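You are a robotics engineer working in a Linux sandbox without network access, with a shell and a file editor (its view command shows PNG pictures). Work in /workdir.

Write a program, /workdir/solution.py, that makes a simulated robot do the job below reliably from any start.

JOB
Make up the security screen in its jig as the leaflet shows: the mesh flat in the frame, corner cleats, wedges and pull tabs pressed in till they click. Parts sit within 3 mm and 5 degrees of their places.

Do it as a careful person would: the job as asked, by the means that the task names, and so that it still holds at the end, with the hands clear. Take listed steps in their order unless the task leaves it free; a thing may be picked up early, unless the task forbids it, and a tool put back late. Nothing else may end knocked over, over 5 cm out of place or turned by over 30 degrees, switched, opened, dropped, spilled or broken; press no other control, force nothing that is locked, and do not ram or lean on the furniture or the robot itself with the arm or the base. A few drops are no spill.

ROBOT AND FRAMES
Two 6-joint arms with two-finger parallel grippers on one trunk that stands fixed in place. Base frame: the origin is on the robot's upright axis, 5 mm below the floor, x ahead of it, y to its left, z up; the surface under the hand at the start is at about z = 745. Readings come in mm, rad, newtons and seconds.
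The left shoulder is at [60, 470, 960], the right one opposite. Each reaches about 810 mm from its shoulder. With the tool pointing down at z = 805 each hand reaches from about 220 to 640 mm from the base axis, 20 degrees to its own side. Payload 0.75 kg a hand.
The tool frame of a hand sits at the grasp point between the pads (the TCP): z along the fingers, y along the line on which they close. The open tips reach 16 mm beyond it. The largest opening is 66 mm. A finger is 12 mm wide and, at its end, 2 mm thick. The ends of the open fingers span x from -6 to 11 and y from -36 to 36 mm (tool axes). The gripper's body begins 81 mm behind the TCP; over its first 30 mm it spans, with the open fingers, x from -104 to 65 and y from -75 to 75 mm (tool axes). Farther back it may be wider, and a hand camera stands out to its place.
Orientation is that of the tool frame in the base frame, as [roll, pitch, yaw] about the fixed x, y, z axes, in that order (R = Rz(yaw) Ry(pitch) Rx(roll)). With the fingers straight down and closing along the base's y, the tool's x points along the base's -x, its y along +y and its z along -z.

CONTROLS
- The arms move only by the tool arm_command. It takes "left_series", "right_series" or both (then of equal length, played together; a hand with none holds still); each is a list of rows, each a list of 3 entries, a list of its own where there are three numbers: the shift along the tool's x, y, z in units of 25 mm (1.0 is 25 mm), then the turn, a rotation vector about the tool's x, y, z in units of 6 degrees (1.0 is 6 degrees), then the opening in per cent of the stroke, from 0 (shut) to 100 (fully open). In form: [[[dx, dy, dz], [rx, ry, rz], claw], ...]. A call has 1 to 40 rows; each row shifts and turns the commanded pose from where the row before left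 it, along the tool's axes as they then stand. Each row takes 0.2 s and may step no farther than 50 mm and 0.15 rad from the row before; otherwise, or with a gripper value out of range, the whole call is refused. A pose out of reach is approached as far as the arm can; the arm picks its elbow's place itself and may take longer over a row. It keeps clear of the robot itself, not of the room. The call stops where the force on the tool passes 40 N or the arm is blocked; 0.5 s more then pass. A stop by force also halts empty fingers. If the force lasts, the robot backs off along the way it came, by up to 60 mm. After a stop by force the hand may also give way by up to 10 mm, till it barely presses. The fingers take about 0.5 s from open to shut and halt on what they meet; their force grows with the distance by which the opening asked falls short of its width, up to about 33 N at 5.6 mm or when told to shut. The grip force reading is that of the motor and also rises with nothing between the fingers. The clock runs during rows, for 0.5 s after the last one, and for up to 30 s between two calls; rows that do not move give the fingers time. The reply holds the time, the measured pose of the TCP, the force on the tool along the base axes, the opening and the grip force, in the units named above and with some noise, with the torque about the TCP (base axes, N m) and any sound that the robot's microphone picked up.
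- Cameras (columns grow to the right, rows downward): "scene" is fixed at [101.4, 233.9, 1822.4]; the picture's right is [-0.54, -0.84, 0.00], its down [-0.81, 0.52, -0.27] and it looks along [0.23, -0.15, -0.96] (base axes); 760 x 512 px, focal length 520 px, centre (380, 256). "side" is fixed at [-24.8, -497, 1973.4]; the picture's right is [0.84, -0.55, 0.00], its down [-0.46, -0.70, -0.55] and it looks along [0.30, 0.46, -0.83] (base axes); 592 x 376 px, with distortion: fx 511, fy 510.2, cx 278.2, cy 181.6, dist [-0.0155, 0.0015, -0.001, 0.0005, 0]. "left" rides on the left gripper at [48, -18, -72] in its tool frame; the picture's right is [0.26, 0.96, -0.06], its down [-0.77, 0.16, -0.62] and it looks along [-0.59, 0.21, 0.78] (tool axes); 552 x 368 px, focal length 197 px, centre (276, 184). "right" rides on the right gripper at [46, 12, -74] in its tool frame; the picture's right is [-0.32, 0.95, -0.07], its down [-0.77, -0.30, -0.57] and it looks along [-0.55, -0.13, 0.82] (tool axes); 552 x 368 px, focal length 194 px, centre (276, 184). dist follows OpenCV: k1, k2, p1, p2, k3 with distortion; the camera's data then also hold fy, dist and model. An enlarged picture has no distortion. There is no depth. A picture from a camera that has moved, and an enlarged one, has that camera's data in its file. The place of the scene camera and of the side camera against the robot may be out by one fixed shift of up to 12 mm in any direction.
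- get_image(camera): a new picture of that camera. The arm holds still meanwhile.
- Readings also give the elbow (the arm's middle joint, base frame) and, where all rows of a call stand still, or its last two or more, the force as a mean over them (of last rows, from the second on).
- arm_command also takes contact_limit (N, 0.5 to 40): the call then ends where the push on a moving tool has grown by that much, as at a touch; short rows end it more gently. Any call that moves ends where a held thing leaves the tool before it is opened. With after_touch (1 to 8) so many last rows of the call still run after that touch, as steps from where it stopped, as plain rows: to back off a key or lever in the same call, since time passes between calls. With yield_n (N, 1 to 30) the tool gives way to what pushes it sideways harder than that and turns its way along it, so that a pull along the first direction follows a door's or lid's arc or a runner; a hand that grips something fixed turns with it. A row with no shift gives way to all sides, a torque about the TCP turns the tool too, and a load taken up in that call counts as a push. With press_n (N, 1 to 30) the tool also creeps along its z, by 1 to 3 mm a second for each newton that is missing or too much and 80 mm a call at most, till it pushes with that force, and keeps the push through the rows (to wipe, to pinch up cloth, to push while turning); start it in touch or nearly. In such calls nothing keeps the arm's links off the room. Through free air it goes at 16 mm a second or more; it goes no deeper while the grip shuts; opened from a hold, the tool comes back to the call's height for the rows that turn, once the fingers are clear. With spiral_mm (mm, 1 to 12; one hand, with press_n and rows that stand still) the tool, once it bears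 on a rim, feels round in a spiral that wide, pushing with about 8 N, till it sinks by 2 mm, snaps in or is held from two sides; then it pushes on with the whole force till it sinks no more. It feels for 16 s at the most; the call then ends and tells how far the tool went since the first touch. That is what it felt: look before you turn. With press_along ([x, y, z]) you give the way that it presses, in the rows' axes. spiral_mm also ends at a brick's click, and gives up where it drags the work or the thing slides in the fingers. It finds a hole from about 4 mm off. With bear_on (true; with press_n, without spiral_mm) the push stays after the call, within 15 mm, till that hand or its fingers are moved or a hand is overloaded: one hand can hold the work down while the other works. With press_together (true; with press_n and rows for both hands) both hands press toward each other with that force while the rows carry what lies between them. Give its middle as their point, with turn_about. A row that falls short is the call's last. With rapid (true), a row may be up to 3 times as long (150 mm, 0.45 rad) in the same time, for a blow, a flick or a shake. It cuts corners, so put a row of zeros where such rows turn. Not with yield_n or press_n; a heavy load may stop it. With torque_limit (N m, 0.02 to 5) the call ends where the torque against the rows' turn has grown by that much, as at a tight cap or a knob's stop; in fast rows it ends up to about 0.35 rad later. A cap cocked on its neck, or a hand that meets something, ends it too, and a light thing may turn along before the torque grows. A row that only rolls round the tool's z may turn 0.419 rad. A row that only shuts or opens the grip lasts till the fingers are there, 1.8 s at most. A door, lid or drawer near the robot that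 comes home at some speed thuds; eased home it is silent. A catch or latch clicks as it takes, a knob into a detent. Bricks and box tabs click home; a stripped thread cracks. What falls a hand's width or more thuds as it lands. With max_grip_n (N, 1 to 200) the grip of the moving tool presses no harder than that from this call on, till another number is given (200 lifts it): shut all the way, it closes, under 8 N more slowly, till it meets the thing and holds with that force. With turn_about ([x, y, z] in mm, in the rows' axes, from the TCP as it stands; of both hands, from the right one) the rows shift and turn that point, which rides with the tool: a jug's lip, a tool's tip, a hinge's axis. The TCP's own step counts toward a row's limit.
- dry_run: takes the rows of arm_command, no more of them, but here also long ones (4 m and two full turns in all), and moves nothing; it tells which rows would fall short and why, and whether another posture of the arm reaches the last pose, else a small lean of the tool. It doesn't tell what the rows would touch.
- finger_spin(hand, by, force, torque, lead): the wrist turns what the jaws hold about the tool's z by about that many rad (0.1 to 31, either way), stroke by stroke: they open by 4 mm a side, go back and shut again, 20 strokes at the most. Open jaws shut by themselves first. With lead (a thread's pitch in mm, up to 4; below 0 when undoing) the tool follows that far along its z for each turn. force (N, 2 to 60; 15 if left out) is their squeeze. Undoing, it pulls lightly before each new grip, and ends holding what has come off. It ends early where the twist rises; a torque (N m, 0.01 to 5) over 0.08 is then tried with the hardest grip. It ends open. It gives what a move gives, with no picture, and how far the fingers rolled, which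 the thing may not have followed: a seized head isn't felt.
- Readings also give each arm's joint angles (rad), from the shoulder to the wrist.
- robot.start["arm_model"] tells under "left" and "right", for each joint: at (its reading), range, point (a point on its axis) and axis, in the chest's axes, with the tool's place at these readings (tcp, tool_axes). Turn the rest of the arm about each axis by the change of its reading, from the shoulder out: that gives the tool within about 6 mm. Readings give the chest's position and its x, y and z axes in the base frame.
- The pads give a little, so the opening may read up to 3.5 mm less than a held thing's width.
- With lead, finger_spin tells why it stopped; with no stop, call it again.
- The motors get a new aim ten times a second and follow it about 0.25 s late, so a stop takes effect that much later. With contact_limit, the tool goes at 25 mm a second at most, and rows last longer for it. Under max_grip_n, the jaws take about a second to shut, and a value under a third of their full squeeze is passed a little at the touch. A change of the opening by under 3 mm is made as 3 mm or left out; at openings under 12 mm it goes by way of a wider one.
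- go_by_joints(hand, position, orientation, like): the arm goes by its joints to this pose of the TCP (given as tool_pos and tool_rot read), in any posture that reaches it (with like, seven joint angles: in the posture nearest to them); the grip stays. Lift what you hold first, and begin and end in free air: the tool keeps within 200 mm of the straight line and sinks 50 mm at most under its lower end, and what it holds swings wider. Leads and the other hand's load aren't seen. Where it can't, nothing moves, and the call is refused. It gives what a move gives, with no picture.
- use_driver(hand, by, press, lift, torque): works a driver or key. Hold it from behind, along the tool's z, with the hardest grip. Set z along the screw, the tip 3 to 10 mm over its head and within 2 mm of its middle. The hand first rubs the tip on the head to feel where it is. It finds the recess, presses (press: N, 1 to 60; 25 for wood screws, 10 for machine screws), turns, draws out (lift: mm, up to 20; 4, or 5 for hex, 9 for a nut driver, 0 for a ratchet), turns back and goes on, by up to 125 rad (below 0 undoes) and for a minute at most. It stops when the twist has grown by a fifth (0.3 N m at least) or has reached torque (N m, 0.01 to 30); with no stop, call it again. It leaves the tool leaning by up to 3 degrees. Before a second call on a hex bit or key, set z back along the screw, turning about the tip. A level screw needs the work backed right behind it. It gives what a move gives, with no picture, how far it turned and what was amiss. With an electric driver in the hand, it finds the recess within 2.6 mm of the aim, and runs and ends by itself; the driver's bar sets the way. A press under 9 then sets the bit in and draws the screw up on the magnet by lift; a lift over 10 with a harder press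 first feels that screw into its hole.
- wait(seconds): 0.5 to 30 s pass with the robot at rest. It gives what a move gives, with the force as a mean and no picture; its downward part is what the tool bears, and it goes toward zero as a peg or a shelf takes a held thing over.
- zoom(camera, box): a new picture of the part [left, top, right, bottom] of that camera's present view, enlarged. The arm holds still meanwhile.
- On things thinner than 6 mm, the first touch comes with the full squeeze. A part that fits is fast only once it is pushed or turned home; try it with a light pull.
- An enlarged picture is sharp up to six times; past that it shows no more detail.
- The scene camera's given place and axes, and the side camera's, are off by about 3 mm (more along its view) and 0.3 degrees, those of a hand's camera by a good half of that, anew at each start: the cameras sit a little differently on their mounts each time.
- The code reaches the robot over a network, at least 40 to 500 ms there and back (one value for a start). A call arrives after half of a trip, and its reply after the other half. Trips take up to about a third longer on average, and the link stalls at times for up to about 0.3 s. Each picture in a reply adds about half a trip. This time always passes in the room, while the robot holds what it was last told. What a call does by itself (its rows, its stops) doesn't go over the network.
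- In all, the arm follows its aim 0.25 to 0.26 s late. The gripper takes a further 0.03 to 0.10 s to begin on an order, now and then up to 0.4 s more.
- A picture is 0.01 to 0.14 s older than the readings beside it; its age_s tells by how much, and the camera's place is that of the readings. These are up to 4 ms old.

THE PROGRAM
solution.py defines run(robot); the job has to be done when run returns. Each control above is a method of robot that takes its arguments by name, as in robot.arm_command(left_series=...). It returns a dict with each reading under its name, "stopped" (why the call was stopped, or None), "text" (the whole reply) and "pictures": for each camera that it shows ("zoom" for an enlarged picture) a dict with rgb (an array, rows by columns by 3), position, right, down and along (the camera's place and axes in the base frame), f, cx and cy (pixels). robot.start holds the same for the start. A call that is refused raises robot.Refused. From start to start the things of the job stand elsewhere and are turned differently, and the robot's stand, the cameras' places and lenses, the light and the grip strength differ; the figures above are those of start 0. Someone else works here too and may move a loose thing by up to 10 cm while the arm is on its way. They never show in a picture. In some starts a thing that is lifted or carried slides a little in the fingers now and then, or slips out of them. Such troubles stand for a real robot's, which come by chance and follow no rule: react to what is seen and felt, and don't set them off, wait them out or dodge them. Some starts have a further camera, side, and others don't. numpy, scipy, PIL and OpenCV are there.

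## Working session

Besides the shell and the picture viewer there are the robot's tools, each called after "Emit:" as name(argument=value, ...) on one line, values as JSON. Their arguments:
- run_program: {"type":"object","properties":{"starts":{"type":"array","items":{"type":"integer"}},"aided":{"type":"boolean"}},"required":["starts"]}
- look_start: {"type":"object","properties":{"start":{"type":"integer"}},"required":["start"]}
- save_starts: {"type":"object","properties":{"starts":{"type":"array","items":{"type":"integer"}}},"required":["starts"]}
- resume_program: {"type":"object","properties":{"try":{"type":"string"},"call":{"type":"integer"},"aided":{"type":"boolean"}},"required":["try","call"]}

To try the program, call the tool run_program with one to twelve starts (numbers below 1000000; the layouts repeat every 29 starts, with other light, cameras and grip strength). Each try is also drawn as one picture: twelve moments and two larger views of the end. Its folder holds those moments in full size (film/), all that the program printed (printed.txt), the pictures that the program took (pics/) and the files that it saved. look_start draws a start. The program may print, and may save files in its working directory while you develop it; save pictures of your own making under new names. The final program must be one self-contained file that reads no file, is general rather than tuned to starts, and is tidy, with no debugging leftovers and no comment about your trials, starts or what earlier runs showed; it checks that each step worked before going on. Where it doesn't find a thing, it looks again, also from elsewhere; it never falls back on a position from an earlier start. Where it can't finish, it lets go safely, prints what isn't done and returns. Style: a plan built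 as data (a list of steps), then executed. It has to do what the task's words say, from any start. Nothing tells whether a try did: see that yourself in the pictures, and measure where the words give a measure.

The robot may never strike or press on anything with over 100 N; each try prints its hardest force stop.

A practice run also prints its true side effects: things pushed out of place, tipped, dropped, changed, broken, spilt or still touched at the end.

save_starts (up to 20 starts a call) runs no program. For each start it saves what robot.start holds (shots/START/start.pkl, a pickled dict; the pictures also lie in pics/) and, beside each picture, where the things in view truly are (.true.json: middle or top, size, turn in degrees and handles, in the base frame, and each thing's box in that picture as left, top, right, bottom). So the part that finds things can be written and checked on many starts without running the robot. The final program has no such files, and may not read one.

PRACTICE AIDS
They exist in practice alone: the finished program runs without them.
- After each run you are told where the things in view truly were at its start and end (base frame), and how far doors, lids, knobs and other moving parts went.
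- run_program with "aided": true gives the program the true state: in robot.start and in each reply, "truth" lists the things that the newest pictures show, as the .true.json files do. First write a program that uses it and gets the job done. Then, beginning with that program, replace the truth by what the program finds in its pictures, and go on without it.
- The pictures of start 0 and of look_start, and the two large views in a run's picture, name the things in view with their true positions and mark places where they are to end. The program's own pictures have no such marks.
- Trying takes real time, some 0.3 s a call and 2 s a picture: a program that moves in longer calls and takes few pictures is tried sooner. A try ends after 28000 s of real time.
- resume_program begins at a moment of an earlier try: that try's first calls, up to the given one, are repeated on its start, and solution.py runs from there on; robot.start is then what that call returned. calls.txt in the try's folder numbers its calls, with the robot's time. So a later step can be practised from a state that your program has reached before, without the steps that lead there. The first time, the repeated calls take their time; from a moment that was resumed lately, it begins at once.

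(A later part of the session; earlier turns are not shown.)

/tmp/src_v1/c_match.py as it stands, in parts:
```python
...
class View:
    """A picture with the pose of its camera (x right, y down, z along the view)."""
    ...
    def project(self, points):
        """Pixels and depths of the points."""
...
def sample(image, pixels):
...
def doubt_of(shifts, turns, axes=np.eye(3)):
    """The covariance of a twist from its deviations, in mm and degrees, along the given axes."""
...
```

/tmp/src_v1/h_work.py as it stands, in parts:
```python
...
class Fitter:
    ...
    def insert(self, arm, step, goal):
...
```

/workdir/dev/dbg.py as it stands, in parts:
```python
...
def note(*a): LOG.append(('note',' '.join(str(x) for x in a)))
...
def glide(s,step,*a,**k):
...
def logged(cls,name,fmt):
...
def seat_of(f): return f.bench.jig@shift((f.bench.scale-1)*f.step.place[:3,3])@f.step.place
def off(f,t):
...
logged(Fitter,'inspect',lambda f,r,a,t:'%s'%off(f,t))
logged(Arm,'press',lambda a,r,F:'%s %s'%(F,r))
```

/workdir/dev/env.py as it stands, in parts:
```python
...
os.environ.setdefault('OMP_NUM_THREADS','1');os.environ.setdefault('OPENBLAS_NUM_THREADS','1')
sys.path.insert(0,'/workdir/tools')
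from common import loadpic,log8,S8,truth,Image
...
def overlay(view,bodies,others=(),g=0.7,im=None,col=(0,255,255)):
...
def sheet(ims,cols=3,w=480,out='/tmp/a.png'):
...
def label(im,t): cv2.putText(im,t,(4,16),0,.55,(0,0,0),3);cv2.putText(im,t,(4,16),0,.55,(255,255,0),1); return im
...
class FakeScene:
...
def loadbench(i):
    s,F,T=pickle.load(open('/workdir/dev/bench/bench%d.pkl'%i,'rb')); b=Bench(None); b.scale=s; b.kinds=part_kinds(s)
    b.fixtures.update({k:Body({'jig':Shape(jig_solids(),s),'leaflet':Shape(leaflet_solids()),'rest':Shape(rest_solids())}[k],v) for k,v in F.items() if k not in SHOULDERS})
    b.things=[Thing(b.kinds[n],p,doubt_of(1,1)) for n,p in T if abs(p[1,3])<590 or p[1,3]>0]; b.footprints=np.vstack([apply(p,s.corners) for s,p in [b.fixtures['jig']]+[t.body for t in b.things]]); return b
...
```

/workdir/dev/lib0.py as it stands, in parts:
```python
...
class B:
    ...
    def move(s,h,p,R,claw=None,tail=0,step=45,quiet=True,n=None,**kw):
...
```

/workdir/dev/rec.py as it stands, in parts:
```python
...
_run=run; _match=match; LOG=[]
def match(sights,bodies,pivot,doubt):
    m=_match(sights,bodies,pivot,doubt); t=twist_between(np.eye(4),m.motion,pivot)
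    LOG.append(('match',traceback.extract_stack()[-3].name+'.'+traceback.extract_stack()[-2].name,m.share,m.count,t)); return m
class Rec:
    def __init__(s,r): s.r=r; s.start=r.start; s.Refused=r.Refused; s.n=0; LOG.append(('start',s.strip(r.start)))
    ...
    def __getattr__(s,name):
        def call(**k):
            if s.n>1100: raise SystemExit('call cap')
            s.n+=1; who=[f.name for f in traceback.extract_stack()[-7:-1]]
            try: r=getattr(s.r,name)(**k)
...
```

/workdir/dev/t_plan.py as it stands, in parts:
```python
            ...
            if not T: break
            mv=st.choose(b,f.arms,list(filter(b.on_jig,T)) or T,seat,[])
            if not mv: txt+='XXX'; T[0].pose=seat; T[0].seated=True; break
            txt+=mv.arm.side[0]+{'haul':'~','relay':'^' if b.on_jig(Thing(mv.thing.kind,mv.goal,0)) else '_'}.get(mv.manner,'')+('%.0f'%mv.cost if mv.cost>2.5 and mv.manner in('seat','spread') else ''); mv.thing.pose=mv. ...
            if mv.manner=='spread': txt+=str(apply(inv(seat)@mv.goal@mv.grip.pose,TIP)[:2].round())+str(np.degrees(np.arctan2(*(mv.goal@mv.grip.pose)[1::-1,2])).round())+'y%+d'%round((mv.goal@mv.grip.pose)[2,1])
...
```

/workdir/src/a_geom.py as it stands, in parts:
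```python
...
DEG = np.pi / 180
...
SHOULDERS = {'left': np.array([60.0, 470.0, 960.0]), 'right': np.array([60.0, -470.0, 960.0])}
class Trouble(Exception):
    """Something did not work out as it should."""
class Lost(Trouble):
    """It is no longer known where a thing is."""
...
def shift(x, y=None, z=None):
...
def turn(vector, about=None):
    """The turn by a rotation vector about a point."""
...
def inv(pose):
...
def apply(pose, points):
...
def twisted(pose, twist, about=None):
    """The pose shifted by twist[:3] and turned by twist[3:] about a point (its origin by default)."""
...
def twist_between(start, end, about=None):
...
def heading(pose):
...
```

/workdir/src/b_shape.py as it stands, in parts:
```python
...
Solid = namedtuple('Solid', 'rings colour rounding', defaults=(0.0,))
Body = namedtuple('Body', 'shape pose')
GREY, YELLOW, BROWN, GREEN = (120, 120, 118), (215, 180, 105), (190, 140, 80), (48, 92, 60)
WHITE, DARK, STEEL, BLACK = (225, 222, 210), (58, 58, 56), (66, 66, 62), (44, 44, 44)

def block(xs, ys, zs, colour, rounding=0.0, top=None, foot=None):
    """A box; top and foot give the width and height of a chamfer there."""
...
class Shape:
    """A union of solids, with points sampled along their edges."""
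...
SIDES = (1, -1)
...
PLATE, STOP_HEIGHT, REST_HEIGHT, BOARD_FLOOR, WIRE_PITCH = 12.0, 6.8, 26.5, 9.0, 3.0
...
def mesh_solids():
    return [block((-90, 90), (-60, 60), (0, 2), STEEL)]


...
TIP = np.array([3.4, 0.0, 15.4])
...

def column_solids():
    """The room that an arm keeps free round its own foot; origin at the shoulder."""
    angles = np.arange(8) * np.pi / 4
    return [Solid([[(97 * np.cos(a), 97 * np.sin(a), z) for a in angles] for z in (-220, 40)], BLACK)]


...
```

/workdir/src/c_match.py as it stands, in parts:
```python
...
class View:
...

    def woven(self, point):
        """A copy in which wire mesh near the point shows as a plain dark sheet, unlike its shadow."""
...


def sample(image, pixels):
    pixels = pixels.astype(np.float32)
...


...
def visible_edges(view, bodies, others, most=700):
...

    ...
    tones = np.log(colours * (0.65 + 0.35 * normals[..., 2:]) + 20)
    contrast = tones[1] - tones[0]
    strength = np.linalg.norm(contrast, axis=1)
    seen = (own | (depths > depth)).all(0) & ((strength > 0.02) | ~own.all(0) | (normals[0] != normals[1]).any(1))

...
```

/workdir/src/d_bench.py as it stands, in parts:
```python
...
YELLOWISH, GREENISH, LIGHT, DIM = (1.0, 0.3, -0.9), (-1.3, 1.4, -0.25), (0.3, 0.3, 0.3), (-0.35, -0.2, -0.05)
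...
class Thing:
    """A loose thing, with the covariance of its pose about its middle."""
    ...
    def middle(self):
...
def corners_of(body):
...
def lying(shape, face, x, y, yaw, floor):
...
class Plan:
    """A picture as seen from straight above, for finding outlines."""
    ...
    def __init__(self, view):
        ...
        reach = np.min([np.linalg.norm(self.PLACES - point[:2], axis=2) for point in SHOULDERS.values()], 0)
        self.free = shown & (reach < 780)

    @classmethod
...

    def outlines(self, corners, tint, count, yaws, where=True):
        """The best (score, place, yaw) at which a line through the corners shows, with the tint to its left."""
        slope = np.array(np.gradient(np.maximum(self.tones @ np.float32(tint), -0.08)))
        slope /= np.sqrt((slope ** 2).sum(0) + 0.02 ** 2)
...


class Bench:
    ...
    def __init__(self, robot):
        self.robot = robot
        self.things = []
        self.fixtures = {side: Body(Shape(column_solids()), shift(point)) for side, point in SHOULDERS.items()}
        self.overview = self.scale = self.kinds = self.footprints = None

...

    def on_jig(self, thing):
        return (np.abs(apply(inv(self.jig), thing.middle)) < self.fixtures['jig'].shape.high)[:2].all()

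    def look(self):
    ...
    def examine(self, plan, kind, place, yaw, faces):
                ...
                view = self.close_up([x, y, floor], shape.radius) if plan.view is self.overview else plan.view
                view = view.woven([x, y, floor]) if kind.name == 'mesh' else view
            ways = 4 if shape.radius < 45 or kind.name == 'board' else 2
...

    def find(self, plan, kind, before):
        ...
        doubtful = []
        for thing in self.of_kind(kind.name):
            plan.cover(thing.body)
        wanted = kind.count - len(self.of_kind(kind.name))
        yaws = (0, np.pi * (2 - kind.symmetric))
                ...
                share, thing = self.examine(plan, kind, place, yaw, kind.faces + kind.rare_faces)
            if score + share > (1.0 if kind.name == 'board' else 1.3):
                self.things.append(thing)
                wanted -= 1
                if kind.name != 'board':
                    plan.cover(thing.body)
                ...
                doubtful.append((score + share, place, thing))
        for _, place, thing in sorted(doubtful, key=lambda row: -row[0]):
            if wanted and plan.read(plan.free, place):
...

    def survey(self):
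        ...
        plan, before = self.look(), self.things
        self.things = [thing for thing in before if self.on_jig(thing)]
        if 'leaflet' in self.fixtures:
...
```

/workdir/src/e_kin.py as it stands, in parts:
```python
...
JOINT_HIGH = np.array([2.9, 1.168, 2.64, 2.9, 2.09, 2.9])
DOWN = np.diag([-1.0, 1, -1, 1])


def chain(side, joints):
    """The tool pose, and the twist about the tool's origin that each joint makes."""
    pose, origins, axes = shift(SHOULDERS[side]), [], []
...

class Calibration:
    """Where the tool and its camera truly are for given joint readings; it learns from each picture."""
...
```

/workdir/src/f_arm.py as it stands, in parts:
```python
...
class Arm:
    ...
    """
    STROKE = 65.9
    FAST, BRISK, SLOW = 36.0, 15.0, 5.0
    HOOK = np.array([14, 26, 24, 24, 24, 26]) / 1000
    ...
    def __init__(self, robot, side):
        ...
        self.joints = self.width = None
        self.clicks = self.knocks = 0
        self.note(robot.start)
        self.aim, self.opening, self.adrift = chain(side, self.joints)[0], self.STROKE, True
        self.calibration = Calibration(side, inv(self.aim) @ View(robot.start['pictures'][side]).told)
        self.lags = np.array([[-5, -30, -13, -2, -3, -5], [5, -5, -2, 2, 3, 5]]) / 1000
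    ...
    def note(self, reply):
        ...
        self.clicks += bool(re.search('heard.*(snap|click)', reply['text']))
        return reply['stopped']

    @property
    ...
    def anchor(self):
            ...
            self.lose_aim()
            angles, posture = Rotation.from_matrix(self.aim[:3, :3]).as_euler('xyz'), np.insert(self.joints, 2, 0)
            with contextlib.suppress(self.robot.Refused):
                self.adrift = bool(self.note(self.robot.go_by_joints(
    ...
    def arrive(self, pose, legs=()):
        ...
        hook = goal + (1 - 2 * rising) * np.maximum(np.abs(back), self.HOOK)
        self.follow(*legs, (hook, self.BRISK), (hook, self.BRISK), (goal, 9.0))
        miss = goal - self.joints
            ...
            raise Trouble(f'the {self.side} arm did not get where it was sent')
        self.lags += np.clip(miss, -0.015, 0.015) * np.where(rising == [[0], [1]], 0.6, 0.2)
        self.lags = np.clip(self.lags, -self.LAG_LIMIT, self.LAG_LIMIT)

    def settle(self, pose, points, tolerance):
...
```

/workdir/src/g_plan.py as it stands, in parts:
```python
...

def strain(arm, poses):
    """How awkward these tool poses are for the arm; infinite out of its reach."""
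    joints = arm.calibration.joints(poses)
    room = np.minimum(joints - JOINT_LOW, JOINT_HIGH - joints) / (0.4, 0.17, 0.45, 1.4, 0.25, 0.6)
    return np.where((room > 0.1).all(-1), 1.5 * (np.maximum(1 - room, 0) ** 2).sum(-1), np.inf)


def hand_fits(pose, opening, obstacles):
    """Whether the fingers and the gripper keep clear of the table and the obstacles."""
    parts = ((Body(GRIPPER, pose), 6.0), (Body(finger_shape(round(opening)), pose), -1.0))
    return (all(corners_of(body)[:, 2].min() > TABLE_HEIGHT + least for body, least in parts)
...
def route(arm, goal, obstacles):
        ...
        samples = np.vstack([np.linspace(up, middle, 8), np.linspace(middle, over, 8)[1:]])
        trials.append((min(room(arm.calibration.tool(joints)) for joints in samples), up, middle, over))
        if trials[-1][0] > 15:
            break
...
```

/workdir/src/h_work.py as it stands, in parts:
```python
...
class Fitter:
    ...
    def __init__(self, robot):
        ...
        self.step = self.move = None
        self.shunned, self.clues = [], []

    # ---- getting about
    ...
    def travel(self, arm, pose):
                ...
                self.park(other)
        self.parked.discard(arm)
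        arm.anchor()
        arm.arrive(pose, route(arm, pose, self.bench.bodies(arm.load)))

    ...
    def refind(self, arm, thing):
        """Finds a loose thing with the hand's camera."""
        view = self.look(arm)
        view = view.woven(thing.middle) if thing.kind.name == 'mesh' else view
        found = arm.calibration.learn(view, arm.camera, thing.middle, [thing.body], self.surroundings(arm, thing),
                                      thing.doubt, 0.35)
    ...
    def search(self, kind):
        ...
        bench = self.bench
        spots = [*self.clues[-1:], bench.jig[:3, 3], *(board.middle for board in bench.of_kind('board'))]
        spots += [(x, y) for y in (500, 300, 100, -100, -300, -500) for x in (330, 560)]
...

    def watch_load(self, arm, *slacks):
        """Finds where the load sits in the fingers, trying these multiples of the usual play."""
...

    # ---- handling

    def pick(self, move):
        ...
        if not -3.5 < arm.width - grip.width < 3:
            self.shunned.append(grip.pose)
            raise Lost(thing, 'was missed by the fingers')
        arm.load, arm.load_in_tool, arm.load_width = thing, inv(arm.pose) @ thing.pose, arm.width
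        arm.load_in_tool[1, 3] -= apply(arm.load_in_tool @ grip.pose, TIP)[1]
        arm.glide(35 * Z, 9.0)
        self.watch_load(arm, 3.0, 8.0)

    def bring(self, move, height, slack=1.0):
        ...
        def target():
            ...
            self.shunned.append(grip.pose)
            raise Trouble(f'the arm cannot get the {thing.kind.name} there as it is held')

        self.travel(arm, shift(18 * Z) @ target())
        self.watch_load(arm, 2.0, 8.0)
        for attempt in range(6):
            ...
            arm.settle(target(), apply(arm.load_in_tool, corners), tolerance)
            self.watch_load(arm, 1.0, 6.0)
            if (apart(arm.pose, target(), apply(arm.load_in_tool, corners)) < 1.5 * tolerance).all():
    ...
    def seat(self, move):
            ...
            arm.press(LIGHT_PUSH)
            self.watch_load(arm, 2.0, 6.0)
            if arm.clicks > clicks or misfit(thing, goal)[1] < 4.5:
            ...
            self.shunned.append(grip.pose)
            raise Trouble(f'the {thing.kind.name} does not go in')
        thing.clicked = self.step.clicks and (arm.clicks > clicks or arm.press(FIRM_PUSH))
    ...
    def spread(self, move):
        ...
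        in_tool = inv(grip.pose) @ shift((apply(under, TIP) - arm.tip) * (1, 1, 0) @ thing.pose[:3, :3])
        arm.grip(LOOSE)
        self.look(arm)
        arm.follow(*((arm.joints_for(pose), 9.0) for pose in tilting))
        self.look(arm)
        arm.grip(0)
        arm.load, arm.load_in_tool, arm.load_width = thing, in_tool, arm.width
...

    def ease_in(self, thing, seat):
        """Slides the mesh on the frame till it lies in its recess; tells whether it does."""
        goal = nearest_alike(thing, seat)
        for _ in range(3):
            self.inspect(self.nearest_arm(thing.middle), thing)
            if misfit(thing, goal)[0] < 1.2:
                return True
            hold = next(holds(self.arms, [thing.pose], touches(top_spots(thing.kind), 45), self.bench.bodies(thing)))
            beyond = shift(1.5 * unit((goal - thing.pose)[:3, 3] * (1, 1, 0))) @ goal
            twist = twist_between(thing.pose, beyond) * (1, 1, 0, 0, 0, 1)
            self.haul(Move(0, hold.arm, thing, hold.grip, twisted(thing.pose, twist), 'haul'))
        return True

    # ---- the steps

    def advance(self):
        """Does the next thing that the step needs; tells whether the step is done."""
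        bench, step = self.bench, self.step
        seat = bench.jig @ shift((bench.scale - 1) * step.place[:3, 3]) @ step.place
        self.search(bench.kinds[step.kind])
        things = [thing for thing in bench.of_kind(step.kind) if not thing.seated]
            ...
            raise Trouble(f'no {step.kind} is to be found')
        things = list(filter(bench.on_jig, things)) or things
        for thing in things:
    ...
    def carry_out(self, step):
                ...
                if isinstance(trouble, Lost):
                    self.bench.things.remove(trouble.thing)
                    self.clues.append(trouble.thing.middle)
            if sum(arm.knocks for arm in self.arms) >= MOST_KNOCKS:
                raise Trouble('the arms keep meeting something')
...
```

View /tmp/a.png

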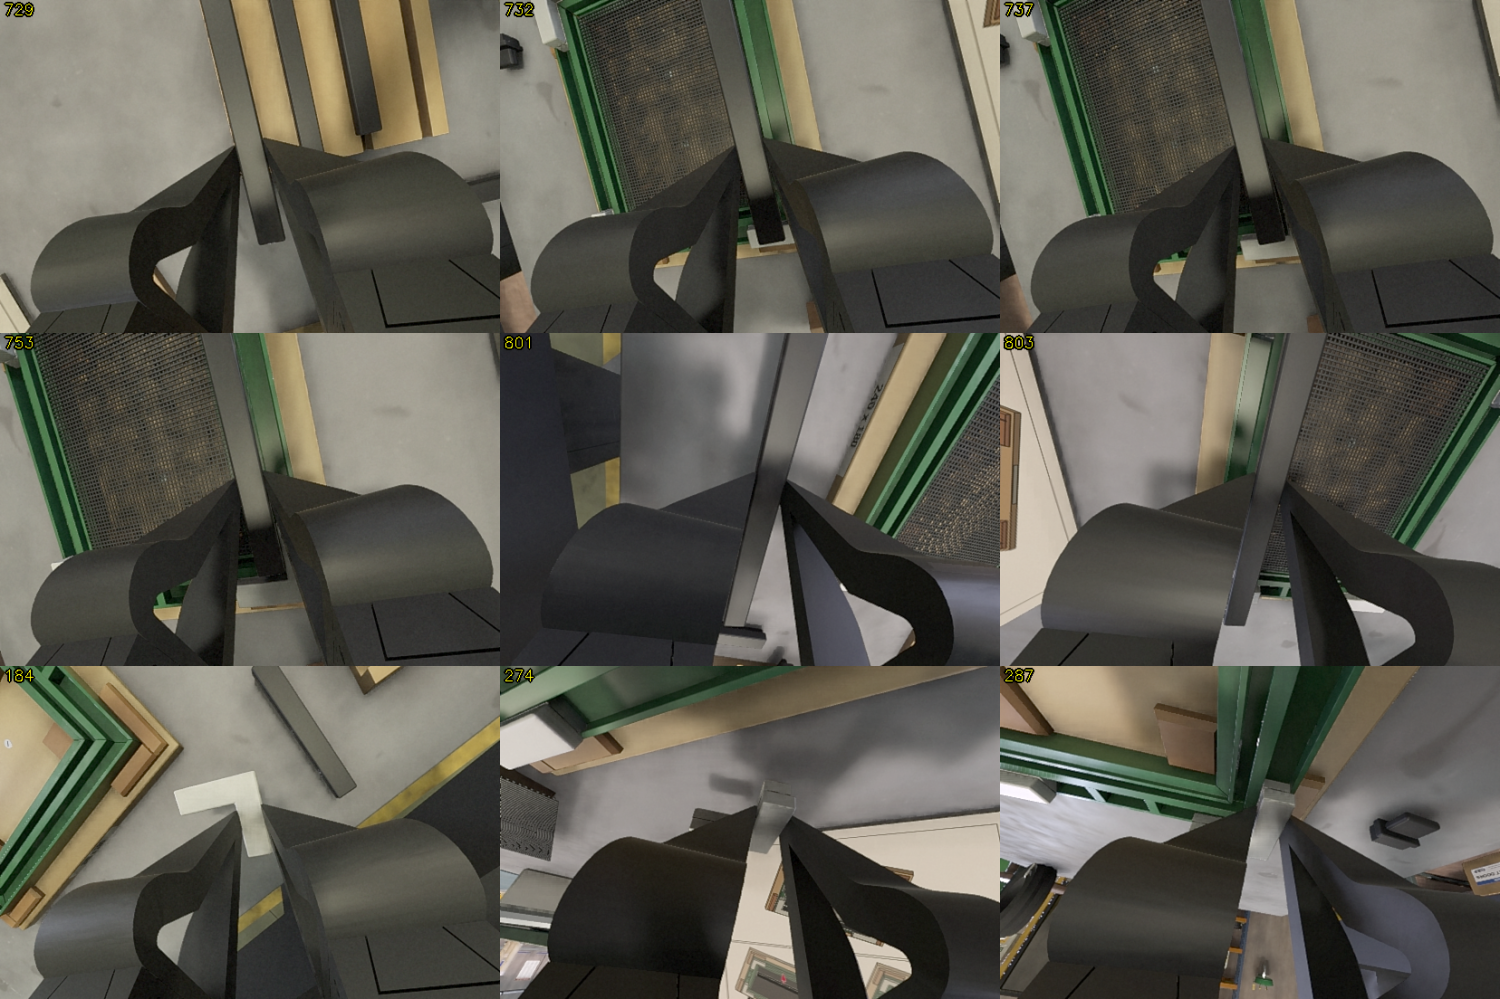

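```bash
cd /workdir && cat > /tmp/e1.py <<'EOF'
import sys; sys.path.insert(0,'/workdir/tools')
from ed import *
# --- shapes
sub('b_shape.py',"WHITE, DARK, STEEL, BLACK = (225, 222, 210), (58, 58, 56), (66, 66, 62), (44, 44, 44)","WHITE, DARK, BLACK = (225, 222, 210), (58, 58, 56), (44, 44, 44)")
sub('b_shape.py',"(0, 2), STEEL)","(0, 2), DARK)")
sub('b_shape.py','''def column_solids():
    """The room that an arm keeps free round its own foot; origin at the shoulder."""
    angles = np.arange(8) * np.pi / 4
    return [Solid([[(97 * np.cos(a), 97 * np.sin(a), z) for a in angles] for z in (-220, 40)], BLACK)]
''','''def trunk_solids():
    """The robot's plinth, and the room that each arm keeps free round its own foot."""
    ring = [97 * turn(k * np.pi / 4 * Z)[:3, 0] for k in range(8)]
    feet = [Solid([shoulder + ring + z * Z for z in (-220, 40)], BLACK) for shoulder in SHOULDERS.values()]
    return [block((-100, 160), (-590, 590), (740, 800), BLACK), *feet]
''')
# --- matching
between('c_match.py','    def woven(self, point):','def sample(','''    def woven(self, point, on_frame):
        """A copy in which wire mesh near the point shows as a plain dark sheet.

        It differs from its own shadow by its weave, and from the finely ribbed frame by not being green.
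        """
        patch = np.ones([int(WIRE_PITCH * self.focal / self.project(point)[1] / 2) * 2 + 3] * 2)
        if on_frame:
            green = cv2.morphologyEx(np.log(self.smooth + 8) @ np.float32((-0.5, 1, -0.5)), cv2.MORPH_OPEN, patch[2:, 2:])
            plain, full = np.percentile(green, (40, 97))
            mesh = np.clip(1.7 - 2.2 * (green - plain) / (full - plain + 0.01), 0, 1)
        else:
            tone = np.log(self.smooth.mean(2) + 20)
            weave = (cv2.morphologyEx(tone, cv2.MORPH_CLOSE, patch) - cv2.morphologyEx(tone, cv2.MORPH_OPEN, patch)) ** 2
            mesh = weave / (weave + (0.04 + 2 * np.sqrt(np.percentile(weave, 25))) ** 2)
        view = copy.copy(self)
        view.smooth = np.float32(np.dstack([130 - 80 * mesh] * 3))
        return view


''')
sub('c_match.py','''    contrast = tones[1] - tones[0]
''','''    step = np.log((colours[1] + 20) / (colours[0] + 20))
    lighter = step.mean(1, keepdims=True)
    by_hue = (np.abs(lighter) < 0.2) & (np.ptp(step, axis=1, keepdims=True) > 0.35)
    contrast = np.where(by_hue, 1.5 * (step - lighter), tones[1] - tones[0])
''')
# --- bench
sub('d_bench.py','''        self.free = shown & (reach < 780)
''','''        self.free = shown & (reach < 780) & (self.PLACES[..., 0] > 195) & (np.abs(self.PLACES[..., 1] - 30) < 660)
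        self.ground = np.full(self.SIZE, -0.08, np.float32)
''')
sub('d_bench.py',"np.maximum(self.tones @ np.float32(tint), -0.08)","np.maximum(self.tones @ np.float32(tint), self.ground)")
sub('d_bench.py','''        self.things = []
        self.fixtures = {side: Body(Shape(column_solids()), shift(point)) for side, point in SHOULDERS.items()}
''','''        self.things, self.lost = [], []
        self.fixtures = {f'trunk {k}': Body(Shape([solid]), np.eye(4)) for k, solid in enumerate(trunk_solids())}
''')
sub('d_bench.py','''    def on_jig(self, thing):
        return (np.abs(apply(inv(self.jig), thing.middle)) < self.fixtures['jig'].shape.high)[:2].all()
''','''    def on_jig(self, point):
        return (np.abs(apply(inv(self.jig), point)) < self.fixtures['jig'].shape.high)[:2].all()

    def lose(self, thing):
        self.things.remove(thing)
        self.lost.append(thing)

    def prepared(self, view, kind, point):
        return view.woven(point, self.on_jig(point)) if kind.name == 'mesh' else view
''')
sub('d_bench.py',"view = view.woven([x, y, floor]) if kind.name == 'mesh' else view","view = self.prepared(view, kind, [x, y, floor])")
between('d_bench.py','''            if score + share > (1.0 if kind.name == 'board' else 1.3):''','''        for _, place, thing in sorted(doubtful''','''            misled = sum(other.kind is kind and np.linalg.norm(other.middle - thing.middle) < 10 for other in self.lost)
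            merit = score + share - 0.4 * misled
            if merit > (1.0 if kind.name == 'board' else 1.3):
                self.things.append(thing)
                wanted -= 1
                plan.note(thing)
            elif score + share > 1.0:
                doubtful.append((merit, place, thing))
''')
sub('d_bench.py','''                self.things.append(thing)
                plan.cover(thing.body)
''','''                self.things.append(thing)
                plan.note(thing)
''')
sub('d_bench.py','''        for thing in self.of_kind(kind.name):
            plan.cover(thing.body)
''','''        for thing in self.of_kind(kind.name):
            plan.note(thing)
''')
sub('d_bench.py','''    def outlines(self, corners''','''    def note(self, thing):
        """Takes in a thing that has been found.  Wedges lie on the board, which is a lighter ground than the table."""
        if thing.kind.name == 'board':
            self.ground[self.area(corners_of(thing.body))] = -0.4
        else:
            self.cover(thing.body)

    def outlines(self, corners''')
sub('d_bench.py',"[thing for thing in before if self.on_jig(thing)]","[thing for thing in before if self.on_jig(thing.middle)]")
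# --- kinematics
sub('e_kin.py','''class Calibration:''','''def plinth_room(side, joints):
    """How far the hand is from where the robot would hold it back from its plinth, for many sets of joint angles."""
    waist, shoulder, elbow = joints.T[:3]
    upper, fore = (Rotation.from_euler('ZY', np.c_[waist, shoulder + bend]) for bend in (CRANK, elbow))
    wrist = SHOULDERS[side] + upper.apply(UPPER_ARM * Z) + fore.apply(FOREARM * Z)
    hand = fore.as_matrix() @ Rotation.from_euler('ZYZ', joints[:, 3:]).as_matrix()
    centres = wrist[:, None] + (HAND_BALLS[:, :3] + HAND * Z) @ hand.transpose(0, 2, 1)
    return (np.linalg.norm(np.maximum(np.abs(centres) - PLINTH_CORNER, 0), axis=2) - HAND_BALLS[:, 3]).min(1)


class Calibration:''')
sub('e_kin.py','''DOWN = np.diag([-1.0, 1, -1, 1])
''','''DOWN = np.diag([-1.0, 1, -1, 1])
PLINTH_CORNER = (160, 590, 819)
HAND_BALLS = np.array([(x, side * y, z, radius) for side in SIDES
                       for x, y, z, radius in ((4, 35, -86, 62), (-103, 19, -117, 35), (1, 38, -41, 49))])
''')
sub('g_plan.py','''    joints = arm.calibration.joints(poses)
    room = np.minimum(joints - JOINT_LOW, JOINT_HIGH - joints) / (0.4, 0.17, 0.45, 1.4, 0.25, 0.6)
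    return np.where((room > 0.1).all(-1), 1.5 * (np.maximum(1 - room, 0) ** 2).sum(-1), np.inf)
''','''    joints = arm.calibration.joints(poses)
    room = np.ones((*joints.shape[:-1], 7))
    room[..., :6] = np.minimum(joints - JOINT_LOW, JOINT_HIGH - joints) / (0.4, 0.17, 0.45, 1.4, 0.25, 0.6)
    near = (room > 0.1).all(-1) & (poses[..., 0, 3] < 420)
    if near.any():
        room[near, 6] = (plinth_room(arm.side, joints[near]) - 3) / 20
    return np.where((room > 0.1).all(-1), 1.5 * (np.maximum(1 - room, 0) ** 2).sum(-1), np.inf)
''')
sub('g_plan.py','''        trials.append((min(room(arm.calibration.tool(joints)) for joints in samples), up, middle, over))
''','''        rooms = [plinth_room(arm.side, samples).min() + 10, *(room(arm.calibration.tool(joints)) for joints in samples)]
        trials.append((min(rooms), up, middle, over))
''')
sub('g_plan.py','''def strain(arm, poses):''','''def sheet_views():
    """Tool poses from which the camera looks out over one half of the mesh."""
    return [Grip(turn(yaw * DEG * Z) @ shift(52, 0, 50) @ turn(DEG * np.array([roll, lean, 0])) @ DOWN,
                 0.0, Arm.STROKE, 0.0, ((yaw - 90) / 30) ** 2 + (roll / 25) ** 2 + (lean / 25) ** 2)
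            for yaw in (90, 65, 115) for roll in LEANS[:7] for lean in LEANS[:7]]


def strain(arm, poses):''')
# --- arm
sub('f_arm.py','''        self.clicks = self.knocks = 0
        self.note(robot.start)
        self.aim, self.opening, self.adrift = chain(side, self.joints)[0], self.STROKE, True
''','''        self.clicks, self.knocks, self.adrift = 0, 0, True
        self.note(robot.start)
        self.aim, self.opening = chain(side, self.joints)[0], self.STROKE
''')
sub('f_arm.py','''        return reply['stopped']
''','''        self.adrift |= 'out of reach' in reply['text']
        return reply['stopped']
''')
sub('f_arm.py','''            angles, posture = Rotation.from_matrix(self.aim[:3, :3]).as_euler('xyz'), np.insert(self.joints, 2, 0)
''','''            angles = Rotation.from_matrix(self.aim[:3, :3]).as_euler('xyz')
            posture = np.insert(self.joints * self.READING_SIGNS[self.side], 2, 0)
''')
sub('f_arm.py','''    STROKE = 65.9
''','''    STROKE, READING_SIGNS = 65.9, {'left': (-1, 1, 1, -1, 1, -1), 'right': 1}
''')
sub('f_arm.py','''        self.follow(*legs, (hook''','''        self.anchor()
        self.follow(*legs, (hook''')
sub('f_arm.py','''        self.lags += np.clip(miss, -0.015, 0.015) * np.where(rising == [[0], [1]], 0.6, 0.2)
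        self.lags = np.clip(self.lags, -self.LAG_LIMIT, self.LAG_LIMIT)
''','''        if not self.adrift:
            change = np.clip(miss, -0.015, 0.015) * np.where(rising == [[0], [1]], 0.6, 0.2)
            self.lags = np.clip(self.lags + change, -self.LAG_LIMIT, self.LAG_LIMIT)
''')
# --- work
sub('h_work.py','''        self.parked.discard(arm)
        arm.anchor()
''','''        self.parked.discard(arm)
''')
sub('h_work.py',"        self.shunned, self.clues = [], []\n","        self.shunned = []\n")
sub('h_work.py','''        view = self.look(arm)
        view = view.woven(thing.middle) if thing.kind.name == 'mesh' else view
''','''        view = self.bench.prepared(self.look(arm), thing.kind, thing.middle)
''')
sub('h_work.py',"spots = [*self.clues[-1:], bench.jig[:3, 3], *(board.middle for board in bench.of_kind('board'))]","spots = [thing.middle for thing in bench.lost[-1:] + bench.of_kind('board')] + [bench.jig[:3, 3]]")
between('h_work.py','    def watch_load(','    # ---- handling','''    def watch_load(self, arm, play=1.0, roll=0.4):
        """Finds where the load sits in the fingers: about where it did, or slid some way along the pads."""
        view, thing = self.look(arm), arm.load
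        sights = [(view, self.surroundings(arm, thing))]
        little = doubt_of(play * np.array([0.3, 0.1, 0.3]), (roll, 0.5 * play, 0.15 * play), arm.pose)
        steady, slid = (match(sights, [thing.body], apply(arm.pose, TIP - 4 * Z), little + more)
                        for more in (0, doubt_of((4, 0, 3), (1, 8, 0), arm.pose)))
        thing.pose = (slid if slid.score > steady.score + 7 else steady).motion @ thing.pose
        arm.load_in_tool = inv(arm.pose) @ thing.pose

    def watch_sheet(self, thing):
        """Finds the mesh on the frame, from two opposite sides."""
        sights = []
        for pose in alike(thing.kind, thing.pose):
            for _, arm, grip, _ in itertools.islice(holds(self.arms, [pose], sheet_views(), self.bench.bodies()), 1):
                self.calibrate(arm)
                arm.opening = grip.opening
                self.travel(arm, pose @ grip.pose)
                sights.append((self.look(arm).woven(thing.middle, True), self.surroundings(arm, thing)))
        found = sights and match(sights, [thing.body], thing.middle, thing.doubt)
        if not found or found.share < 0.3:
            raise Lost(thing, 'is not to be seen on the frame')
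        thing.pose = found.motion @ thing.pose

''')
sub('h_work.py','''        arm.load, arm.load_in_tool, arm.load_width = thing, inv(arm.pose) @ thing.pose, arm.width
        arm.load_in_tool[1, 3] -= apply(arm.load_in_tool @ grip.pose, TIP)[1]
        arm.glide(35 * Z, 9.0)
        self.watch_load(arm, 3.0, 8.0)
''','''        offset = twist_between(inv(grip.pose), inv(arm.pose) @ thing.pose, TIP) * (1, 0, 1, 1, 1, 0)
        arm.load, arm.load_in_tool, arm.load_width = thing, twisted(inv(grip.pose), offset, TIP), arm.width
        arm.glide(35 * Z, 9.0)
        self.watch_load(arm, 4.0, 2 + np.arccos(min(np.abs(grip.pose[:3, 1]).max(), 1)) / DEG / 2)
''')
sub('h_work.py',"self.watch_load(arm, 2.0, 8.0)","self.watch_load(arm)")
sub('h_work.py',"self.watch_load(arm, 1.0, 6.0)","self.watch_load(arm)")
sub('h_work.py',"self.watch_load(arm, 2.0, 6.0)","self.watch_load(arm, 2.0, 2.0)")
sub('h_work.py','''        arm.grip(LOOSE)
        self.look(arm)
        arm.follow(*((arm.joints_for(pose), 9.0) for pose in tilting))
        self.look(arm)
''','''        arm.grip(LOOSE)
        arm.follow(*((arm.joints_for(pose), 9.0) for pose in tilting))
''')
between('h_work.py','    def ease_in(','    # ---- the steps','''    def ease_in(self, thing, seat):
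        """Slides the mesh on the frame till it drops into its recess; tells whether it has."""
        goal = nearest_alike(thing, seat)
        for _ in range(6):
            thing.pose = lying(thing.kind.shape, np.eye(4), *thing.middle[:2], heading(thing.pose), goal[2, 3] + 1)
            thing.doubt = doubt_of((4, 4, 0.8), (1, 0.7, 2), goal)
            self.watch_sheet(thing)
            aside, high = misfit(thing, goal)
            if aside < 1.4 and high < 1.7:
                return True
            way = np.clip((inv(thing.pose) @ goal)[:3, 3], -0.5, 0.5) * (2, 2, 0)
            spots = [(*spot, cost - spot @ way / 60) for *spot, cost in top_spots(thing.kind)]
            hold = next(holds(self.arms, [thing.pose], touches(spots, 45), self.bench.bodies(thing)), None)
            if not hold:
                break
            twist = twist_between(thing.pose, goal @ shift(1.5 * way)) * (1, 1, 0, 0, 0, 1)
            self.haul(Move(0, hold.arm, thing, hold.grip, twisted(thing.pose, twist), 'haul'))
        raise Trouble('the mesh does not drop into its recess')

''')
sub('h_work.py',"things = list(filter(bench.on_jig, things)) or things","things = [thing for thing in things if bench.on_jig(thing.middle)] or things")
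sub('h_work.py','''                    self.bench.things.remove(trouble.thing)
                    self.clues.append(trouble.thing.middle)
''','''                    self.bench.lose(trouble.thing)
                elif self.move:
                    self.shunned.append(self.move.grip.pose)
''')
sub('h_work.py','''            self.shunned.append(grip.pose)
            raise Trouble(f'the arm cannot''','''            raise Trouble(f'the arm cannot''')
sub('h_work.py','''            self.shunned.append(grip.pose)
            raise Trouble(f'the {thing.kind.name} does not go in')''','''            raise Trouble(f'the {thing.kind.name} does not go in')''')
# --- dev
sub('/workdir/dev/t_plan.py',"list(filter(b.on_jig,T))","[t for t in T if b.on_jig(t.middle)]")
sub('/workdir/dev/t_plan.py',"b.on_jig(Thing(mv.thing.kind,mv.goal,0))","b.on_jig(Thing(mv.thing.kind,mv.goal,0).middle)")
for f in ('env','dbg'): sub('/workdir/dev/%s.py'%f,"if k not in SHOULDERS","if k in('jig','leaflet','rest')")
sub('/workdir/dev/dbg.py',"logged(Arm,'press'","logged(Fitter,'watch_sheet',lambda f,r,t:'%s %s'%(off(f,t),np.array(misfit(t,seat_of(f)))))\nlogged(Fitter,'survey',lambda f,r:' '.join('%s%s%s'%(''.join(w[0] for w in t.kind.name.split()),t.middle.round().astype(int),'' if t.pose[2,2]>.95 else '/%d'%np.degrees(np.arccos(t.pose[2,2]))) for t in f.bench.things if not t.seated and t.kind.name==f.step.kind))\nlogged(Arm,'press'")
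between('/workdir/dev/rec.py','def match(','class Rec','''SHAPES={}; LASTPIC=[0]; _vi=View.__init__; _wo=View.woven
def vinit(s,*a,**k): _vi(s,*a,**k); s.n=LASTPIC[0]; s.wov=None
def woven(s,*a): v=_wo(s,*a); v.wov=a; return v
View.__init__=vinit; View.woven=woven; _si=Shape.__init__
def sinit(s,solids,scale=1.0): _si(s,solids,scale); s.key=len(SHAPES); SHAPES[s.key]=([tuple(x) for x in solids],scale)
Shape.__init__=sinit; LOG.append(('shapes',SHAPES))
def match(sights,bodies,pivot,doubt):
    m=_match(sights,bodies,pivot,doubt); t=twist_between(np.eye(4),m.motion,pivot); B=lambda bs:[(b.shape.key,b.pose.astype('f4')) for b in bs]
    who=[f.name for f in traceback.extract_stack()[:-1] if f.name not in('new','<genexpr>')]
    LOG.append(('match','.'.join(who[-2:]),m.share,m.count,t,([(v.n,v.wov,v.pose.copy(),B(o)) for v,o in sights],B(bodies),np.array(pivot),doubt.copy()),m.score)); return m
''')
sub('/workdir/dev/rec.py',"s.n+=1; who=","s.n+=1; LASTPIC[0]=s.n; who=")
sub('/workdir/dev/rec.py',"s.n>1100","s.n>1300")
EOF
python3 /tmp/e1.py && cat > dev/t_survey.py <<'EOF'
exec(open('/workdir/dev/env.py').read())
NAME={'board':'wedge board','mesh':'steel mesh sheet','long bar':'long frame bar','short bar':'short frame bar','long wedge':'long mesh wedge','short wedge':'short mesh wedge','cleat':'corner cleat','tab':'pull tab'}
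for i in map(int,sys.argv[1:]):
    r=FakeScene(i); b=Bench(r); t0=time.time(); b.find_jig(); t1=time.time(); b.survey()
    print('start',i,'t %.1f %.1f'%(t1-t0,time.time()-t1),'n',len(b.things),'zooms',r.n,flush=True)
    E=[]
    for th in b.things:
        t=min([t for t in r.truth if t['name']==NAME[th.kind.name]],key=lambda t:np.linalg.norm(th.middle-t['centre']))
        E.append((th,t,th.middle-t['centre']))
    m=np.median([e[2] for e in E],0)
    for th,t,e in E:
        tilt=np.degrees(np.arccos(th.pose[2,2])); dy=np.degrees(np.arctan2(th.pose[1,0],th.pose[0,0]))-t['yaw']-90*(th.kind.name=='cleat'); per=180 if th.kind.symmetric else 360; dy=(dy+per/2)%per-per/2
        if np.linalg.norm((e-m)[:2])>7 or abs((e-m)[2])>3.5 or abs(dy)>3 or abs(tilt-t['tilt'])>6: print('   BAD',th.kind.name,t['centre'],e-m,round(dy),round(tilt),t['tilt'])
    pickle.dump((b.scale,{k:v.pose for k,v in b.fixtures.items()},[(t.kind.name,t.pose) for t in b.things]),open('/workdir/dev/bench/bench%d.pkl'%i,'wb'))
EOF
(python3 dev/t_survey.py 0 1 3 4 5 7 > /tmp/o1 2>&1 & python3 dev/t_survey.py 8 9 10 11 12 14 > /tmp/o2 2>&1; wait; cat /tmp/o1 /tmp/o2)
```

```text
start 0 t 3.5 14.0 n 16 zooms 18
start 1 t 4.2 12.8 n 16 zooms 18
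start 3 t 3.3 16.1 n 16 zooms 19
   BAD short wedge [267.0, -140.0, 756.0] [-62.86 643.89   0.5 ] -84 0 0
start 4 t 3.9 14.5 n 16 zooms 18
start 5 t 3.6 14.8 n 16 zooms 18
start 7 t 3.6 15.8 n 16 zooms 18
start 8 t 3.4 16.4 n 16 zooms 19
start 9 t 4.0 15.2 n 16 zooms 18
start 10 t 3.5 15.3 n 16 zooms 18
start 11 t 3.8 31.1 n 16 zooms 30
   BAD short wedge [379.0, -264.0, 752.0] [  -4.76 -350.76   -8.72] 89 90 0
start 12 t 3.4 14.1 n 16 zooms 18
start 14 t 3.8 16.8 n 16 zooms 19
```

```bash
cd /workdir && cat > /tmp/w1.py <<'EOF'
exec(open('/workdir/dev/env.py').read())
ims=[]; _ex=Bench.examine; _ou=Plan.outlines; _cu=Bench.close_up
def cu(s,*a): s.v=_cu(s,*a); return s.v
def ex(s,plan,kind,place,yaw,faces):
    r=_ex(s,plan,kind,place,yaw,faces)
    if kind.name=='short wedge':
        print('  ex',place,round(r[0],2))
        if r[0]>.6: ims.append(label(overlay(s.v,[r[1].body],s.bodies()),str(place)))
    return r
def ou(s,c,*a,**k):
    r=_ou(s,c,*a,**k)
    if 50<np.max(c)<65: print([(round(float(x[0]),2),x[1].tolist()) for x in r[:14]]); ims.append(cv2.resize(np.dstack([np.clip(128+300*np.maximum(s.tones@np.float32(DIM),s.ground),0,255).astype('u1')]*3)[:250,40:400][::-1,::-1],(760,512)))
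    return r
Bench.examine=ex; Plan.outlines=ou; Bench.close_up=cu
for i in (3,11):
    r=FakeScene(i); b=Bench(r); b.find_jig(); b.survey(); print([t['centre'] for t in r.truth if 'short mesh' in t['name']])
ims.append(overlay(b.close_up(b.of_kind('board')[0].middle,100),[t.body for t in b.things]))
sheet(ims[:9],3,480)
EOF
python3 /tmp/w1.py
```

```text
[(0.95, [267.5, -130.0]), (0.78, [722.5, -427.5]), (0.77, [202.5, 515.0]), (0.71, [295.0, -255.0]), (0.67, [820.0, 572.5]), (0.62, [295.0, -180.0]), (0.6, [705.0, -512.5]), (0.59, [532.5, -62.5]), (0.58, [250.0, 207.5]), (0.54, [232.5, -255.0]), (0.54, [337.5, -187.5]), (0.53, [695.0, -487.5]), (0.53, [252.5, 502.5]), (0.53, [285.0, 537.5])]
  ex [ 267.5 -130. ] 0.73
  ex [ 722.5 -427.5] 0.35
  ex [202.5 515. ] 0.53
[[267.0, -140.0, 756.0], [294.0, -263.0, 765.0]]
[(0.81, [372.5, -267.5]), (0.77, [822.5, -467.5]), (0.63, [367.5, -615.0]), (0.6, [535.0, -615.0]), (0.6, [197.5, -15.0]), (0.59, [242.5, 360.0]), (0.59, [805.0, 507.5]), (0.59, [200.0, -42.5]), (0.59, [795.0, 545.0]), (0.58, [837.5, -490.0]), (0.56, [822.5, 502.5]), (0.56, [245.0, 375.0]), (0.55, [257.5, -400.0]), (0.54, [435.0, 365.0])]
  ex [ 372.5 -267.5] 0.75
  ex [ 822.5 -467.5] 0.37
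  ex [ 367.5 -615. ] 0.55
  ex [ 535. -615.] 0.52
  ex [197.5 -15. ] 0.42
  ex [242.5 360. ] 0.43
  ex [805.  507.5] 0.22
  ex [200.  -42.5] 0.2
  ex [795. 545.] 0.16
  ex [ 837.5 -490. ] 0.44
  ex [822.5 502.5] 0.22
  ex [245. 375.] 0.43
  ex [ 257.5 -400. ] 0.44
  ex [435. 365.] 0.17
[[284.0, -188.0, 743.0], [379.0, -264.0, 752.0]]
```

View /tmp/a.png

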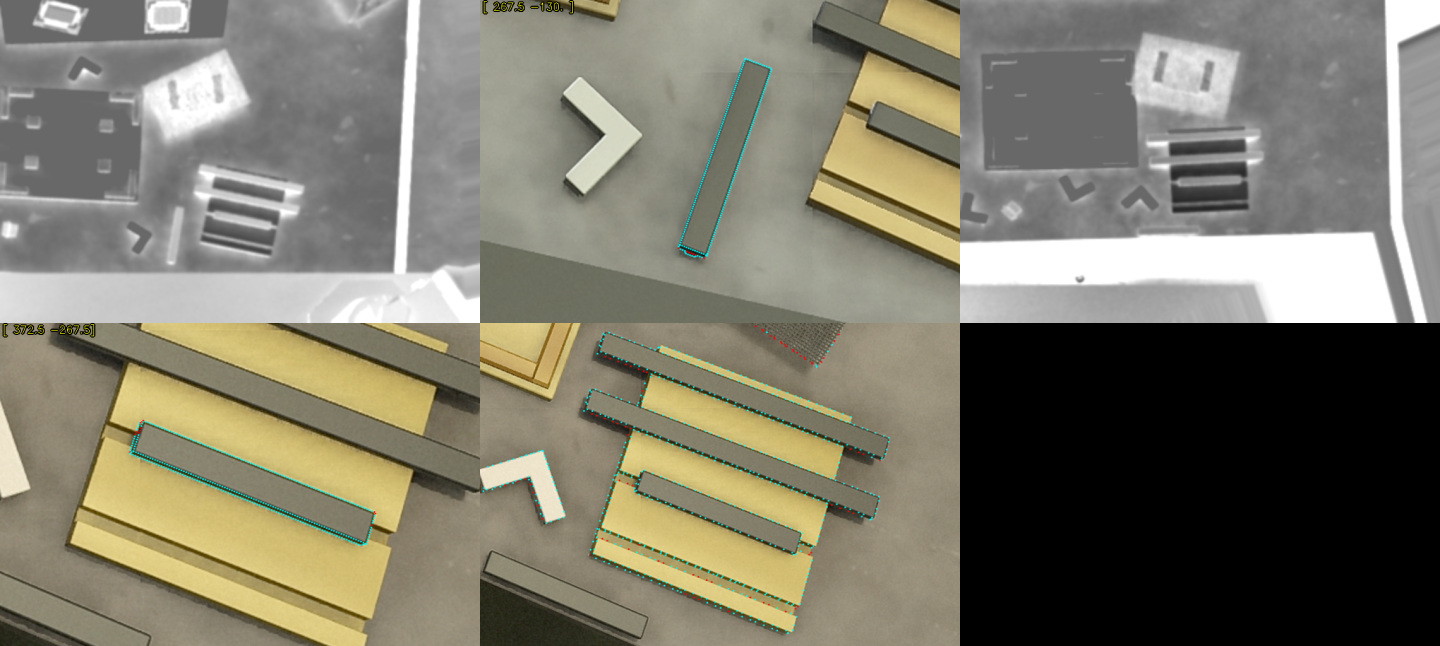

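```bash
cd /workdir && cat > /tmp/w2.py <<'EOF'
exec(open('/workdir/dev/env.py').read())
NAME={'board':'wedge board','mesh':'steel mesh sheet','long bar':'long frame bar','short bar':'short frame bar','long wedge':'long mesh wedge','short wedge':'short mesh wedge','cleat':'corner cleat','tab':'pull tab'}
R=[]; _f=Bench.find
def find(s,plan,kind,before):
    _ou=plan.outlines; C=[]; _ex=s.examine; done={}
    def ou(*a): C.extend(_ou(*a)); return C
    def ex(p,k,place,yaw,faces): done[tuple(place)]=_ex(p,k,place,yaw,faces); return done[tuple(place)]
    plan.outlines=ou; s.examine=ex; _f(s,plan,kind,before); n=0
    for sc,pl,yaw in C:
        if tuple(pl) not in done:
            if n>=2 or sc<.4 or not plan.read(plan.free,pl): continue
            n+=1; ex(plan,kind,pl,yaw,kind.faces)
        sh,th=done[tuple(pl)]
        d=min(np.linalg.norm((th.middle-t['centre'])[:2]) for t in r.truth if t['name']==NAME[kind.name])
        R.append((kind.name,d<25,sc,sh,i,pl))
    del plan.outlines,s.examine
Bench.find=find
for i in map(int,sys.argv[2:]):
    r=FakeScene(i); b=Bench(r); b.find_jig(); b.survey()
pickle.dump(R,open(sys.argv[1],'wb'))
EOF
(python3 /tmp/w2.py /tmp/r1.pkl 0 1 3 4 5 7 & python3 /tmp/w2.py /tmp/r2.pkl 8 9 10 11 12 14; wait); python3 - <<'EOF'
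import pickle
R=pickle.load(open('/tmp/r1.pkl','rb'))+pickle.load(open('/tmp/r2.pkl','rb'))
for k in dict.fromkeys(r[0] for r in R):
    T=sorted([r for r in R if r[0]==k and r[1]],key=lambda r:r[2]+2*r[3]); F=sorted([r for r in R if r[0]==k and not r[1]],key=lambda r:-r[2]-2*r[3])
    f=lambda r:'%d/%d'%(100*r[2],100*r[3])
    print(k,'T',*map(f,T[:6]),'..',f(T[len(T)//2]),'| F',*[f(r)+str(r[5].astype(int)) for r in F[:5]])
EOF
```

```text
board T 50/33 43/44 47/42 44/46 45/45 82/30 .. 48/53 | F 67/27[ 340 -447] 40/32[542  72] 63/16[ 330 -285] 40/26[ 477 -152] 42/25[497  57]
mesh T 81/54 74/57 82/54 73/61 89/57 68/67 .. 79/63 | F 53/55[ 395 -342] 44/53[ 405 -272] 51/45[ 425 -282] 54/42[ 327 -252] 53/37[ 425 -295]
long bar T 98/65 98/67 97/70 95/73 97/74 98/74 .. 97/83 | F 61/54[305 330] 50/59[457 230] 47/59[497 322] 49/58[310 312] 43/59[385 475]
short bar T 90/49 96/48 90/65 91/67 91/67 95/71 .. 97/80 | F 45/38[202 -57] 45/36[205 170] 51/33[265 -75] 46/32[197 515] 50/27[197 442]
long wedge T 66/61 61/80 67/77 74/75 67/80 74/77 .. 91/78 | F 64/83[ 450 -582] 59/78[ 555 -510] 66/48[ 300 -230] 65/48[257  70] 65/46[ 350 -107]
short wedge T 67/43 88/58 93/58 90/59 92/62 83/69 .. 80/75 | F 77/53[202 515] 60/60[ 370 -220] 72/50[390 -57] 63/55[ 367 -615] 60/52[ 535 -615]
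cleat T 53/45 92/76 98/74 95/75 96/76 97/77 .. 98/81 | F 52/56[635 -65] 53/51[437  17] 54/49[ 585 -262] 50/51[325 232] 52/47[372 345]
tab T 63/69 94/63 89/67 78/73 93/66 92/67 .. 93/70 | F 88/42[480   0] 92/39[407 140] 72/46[240 320] 80/42[465 -42] 90/36[ 477 -165]
```

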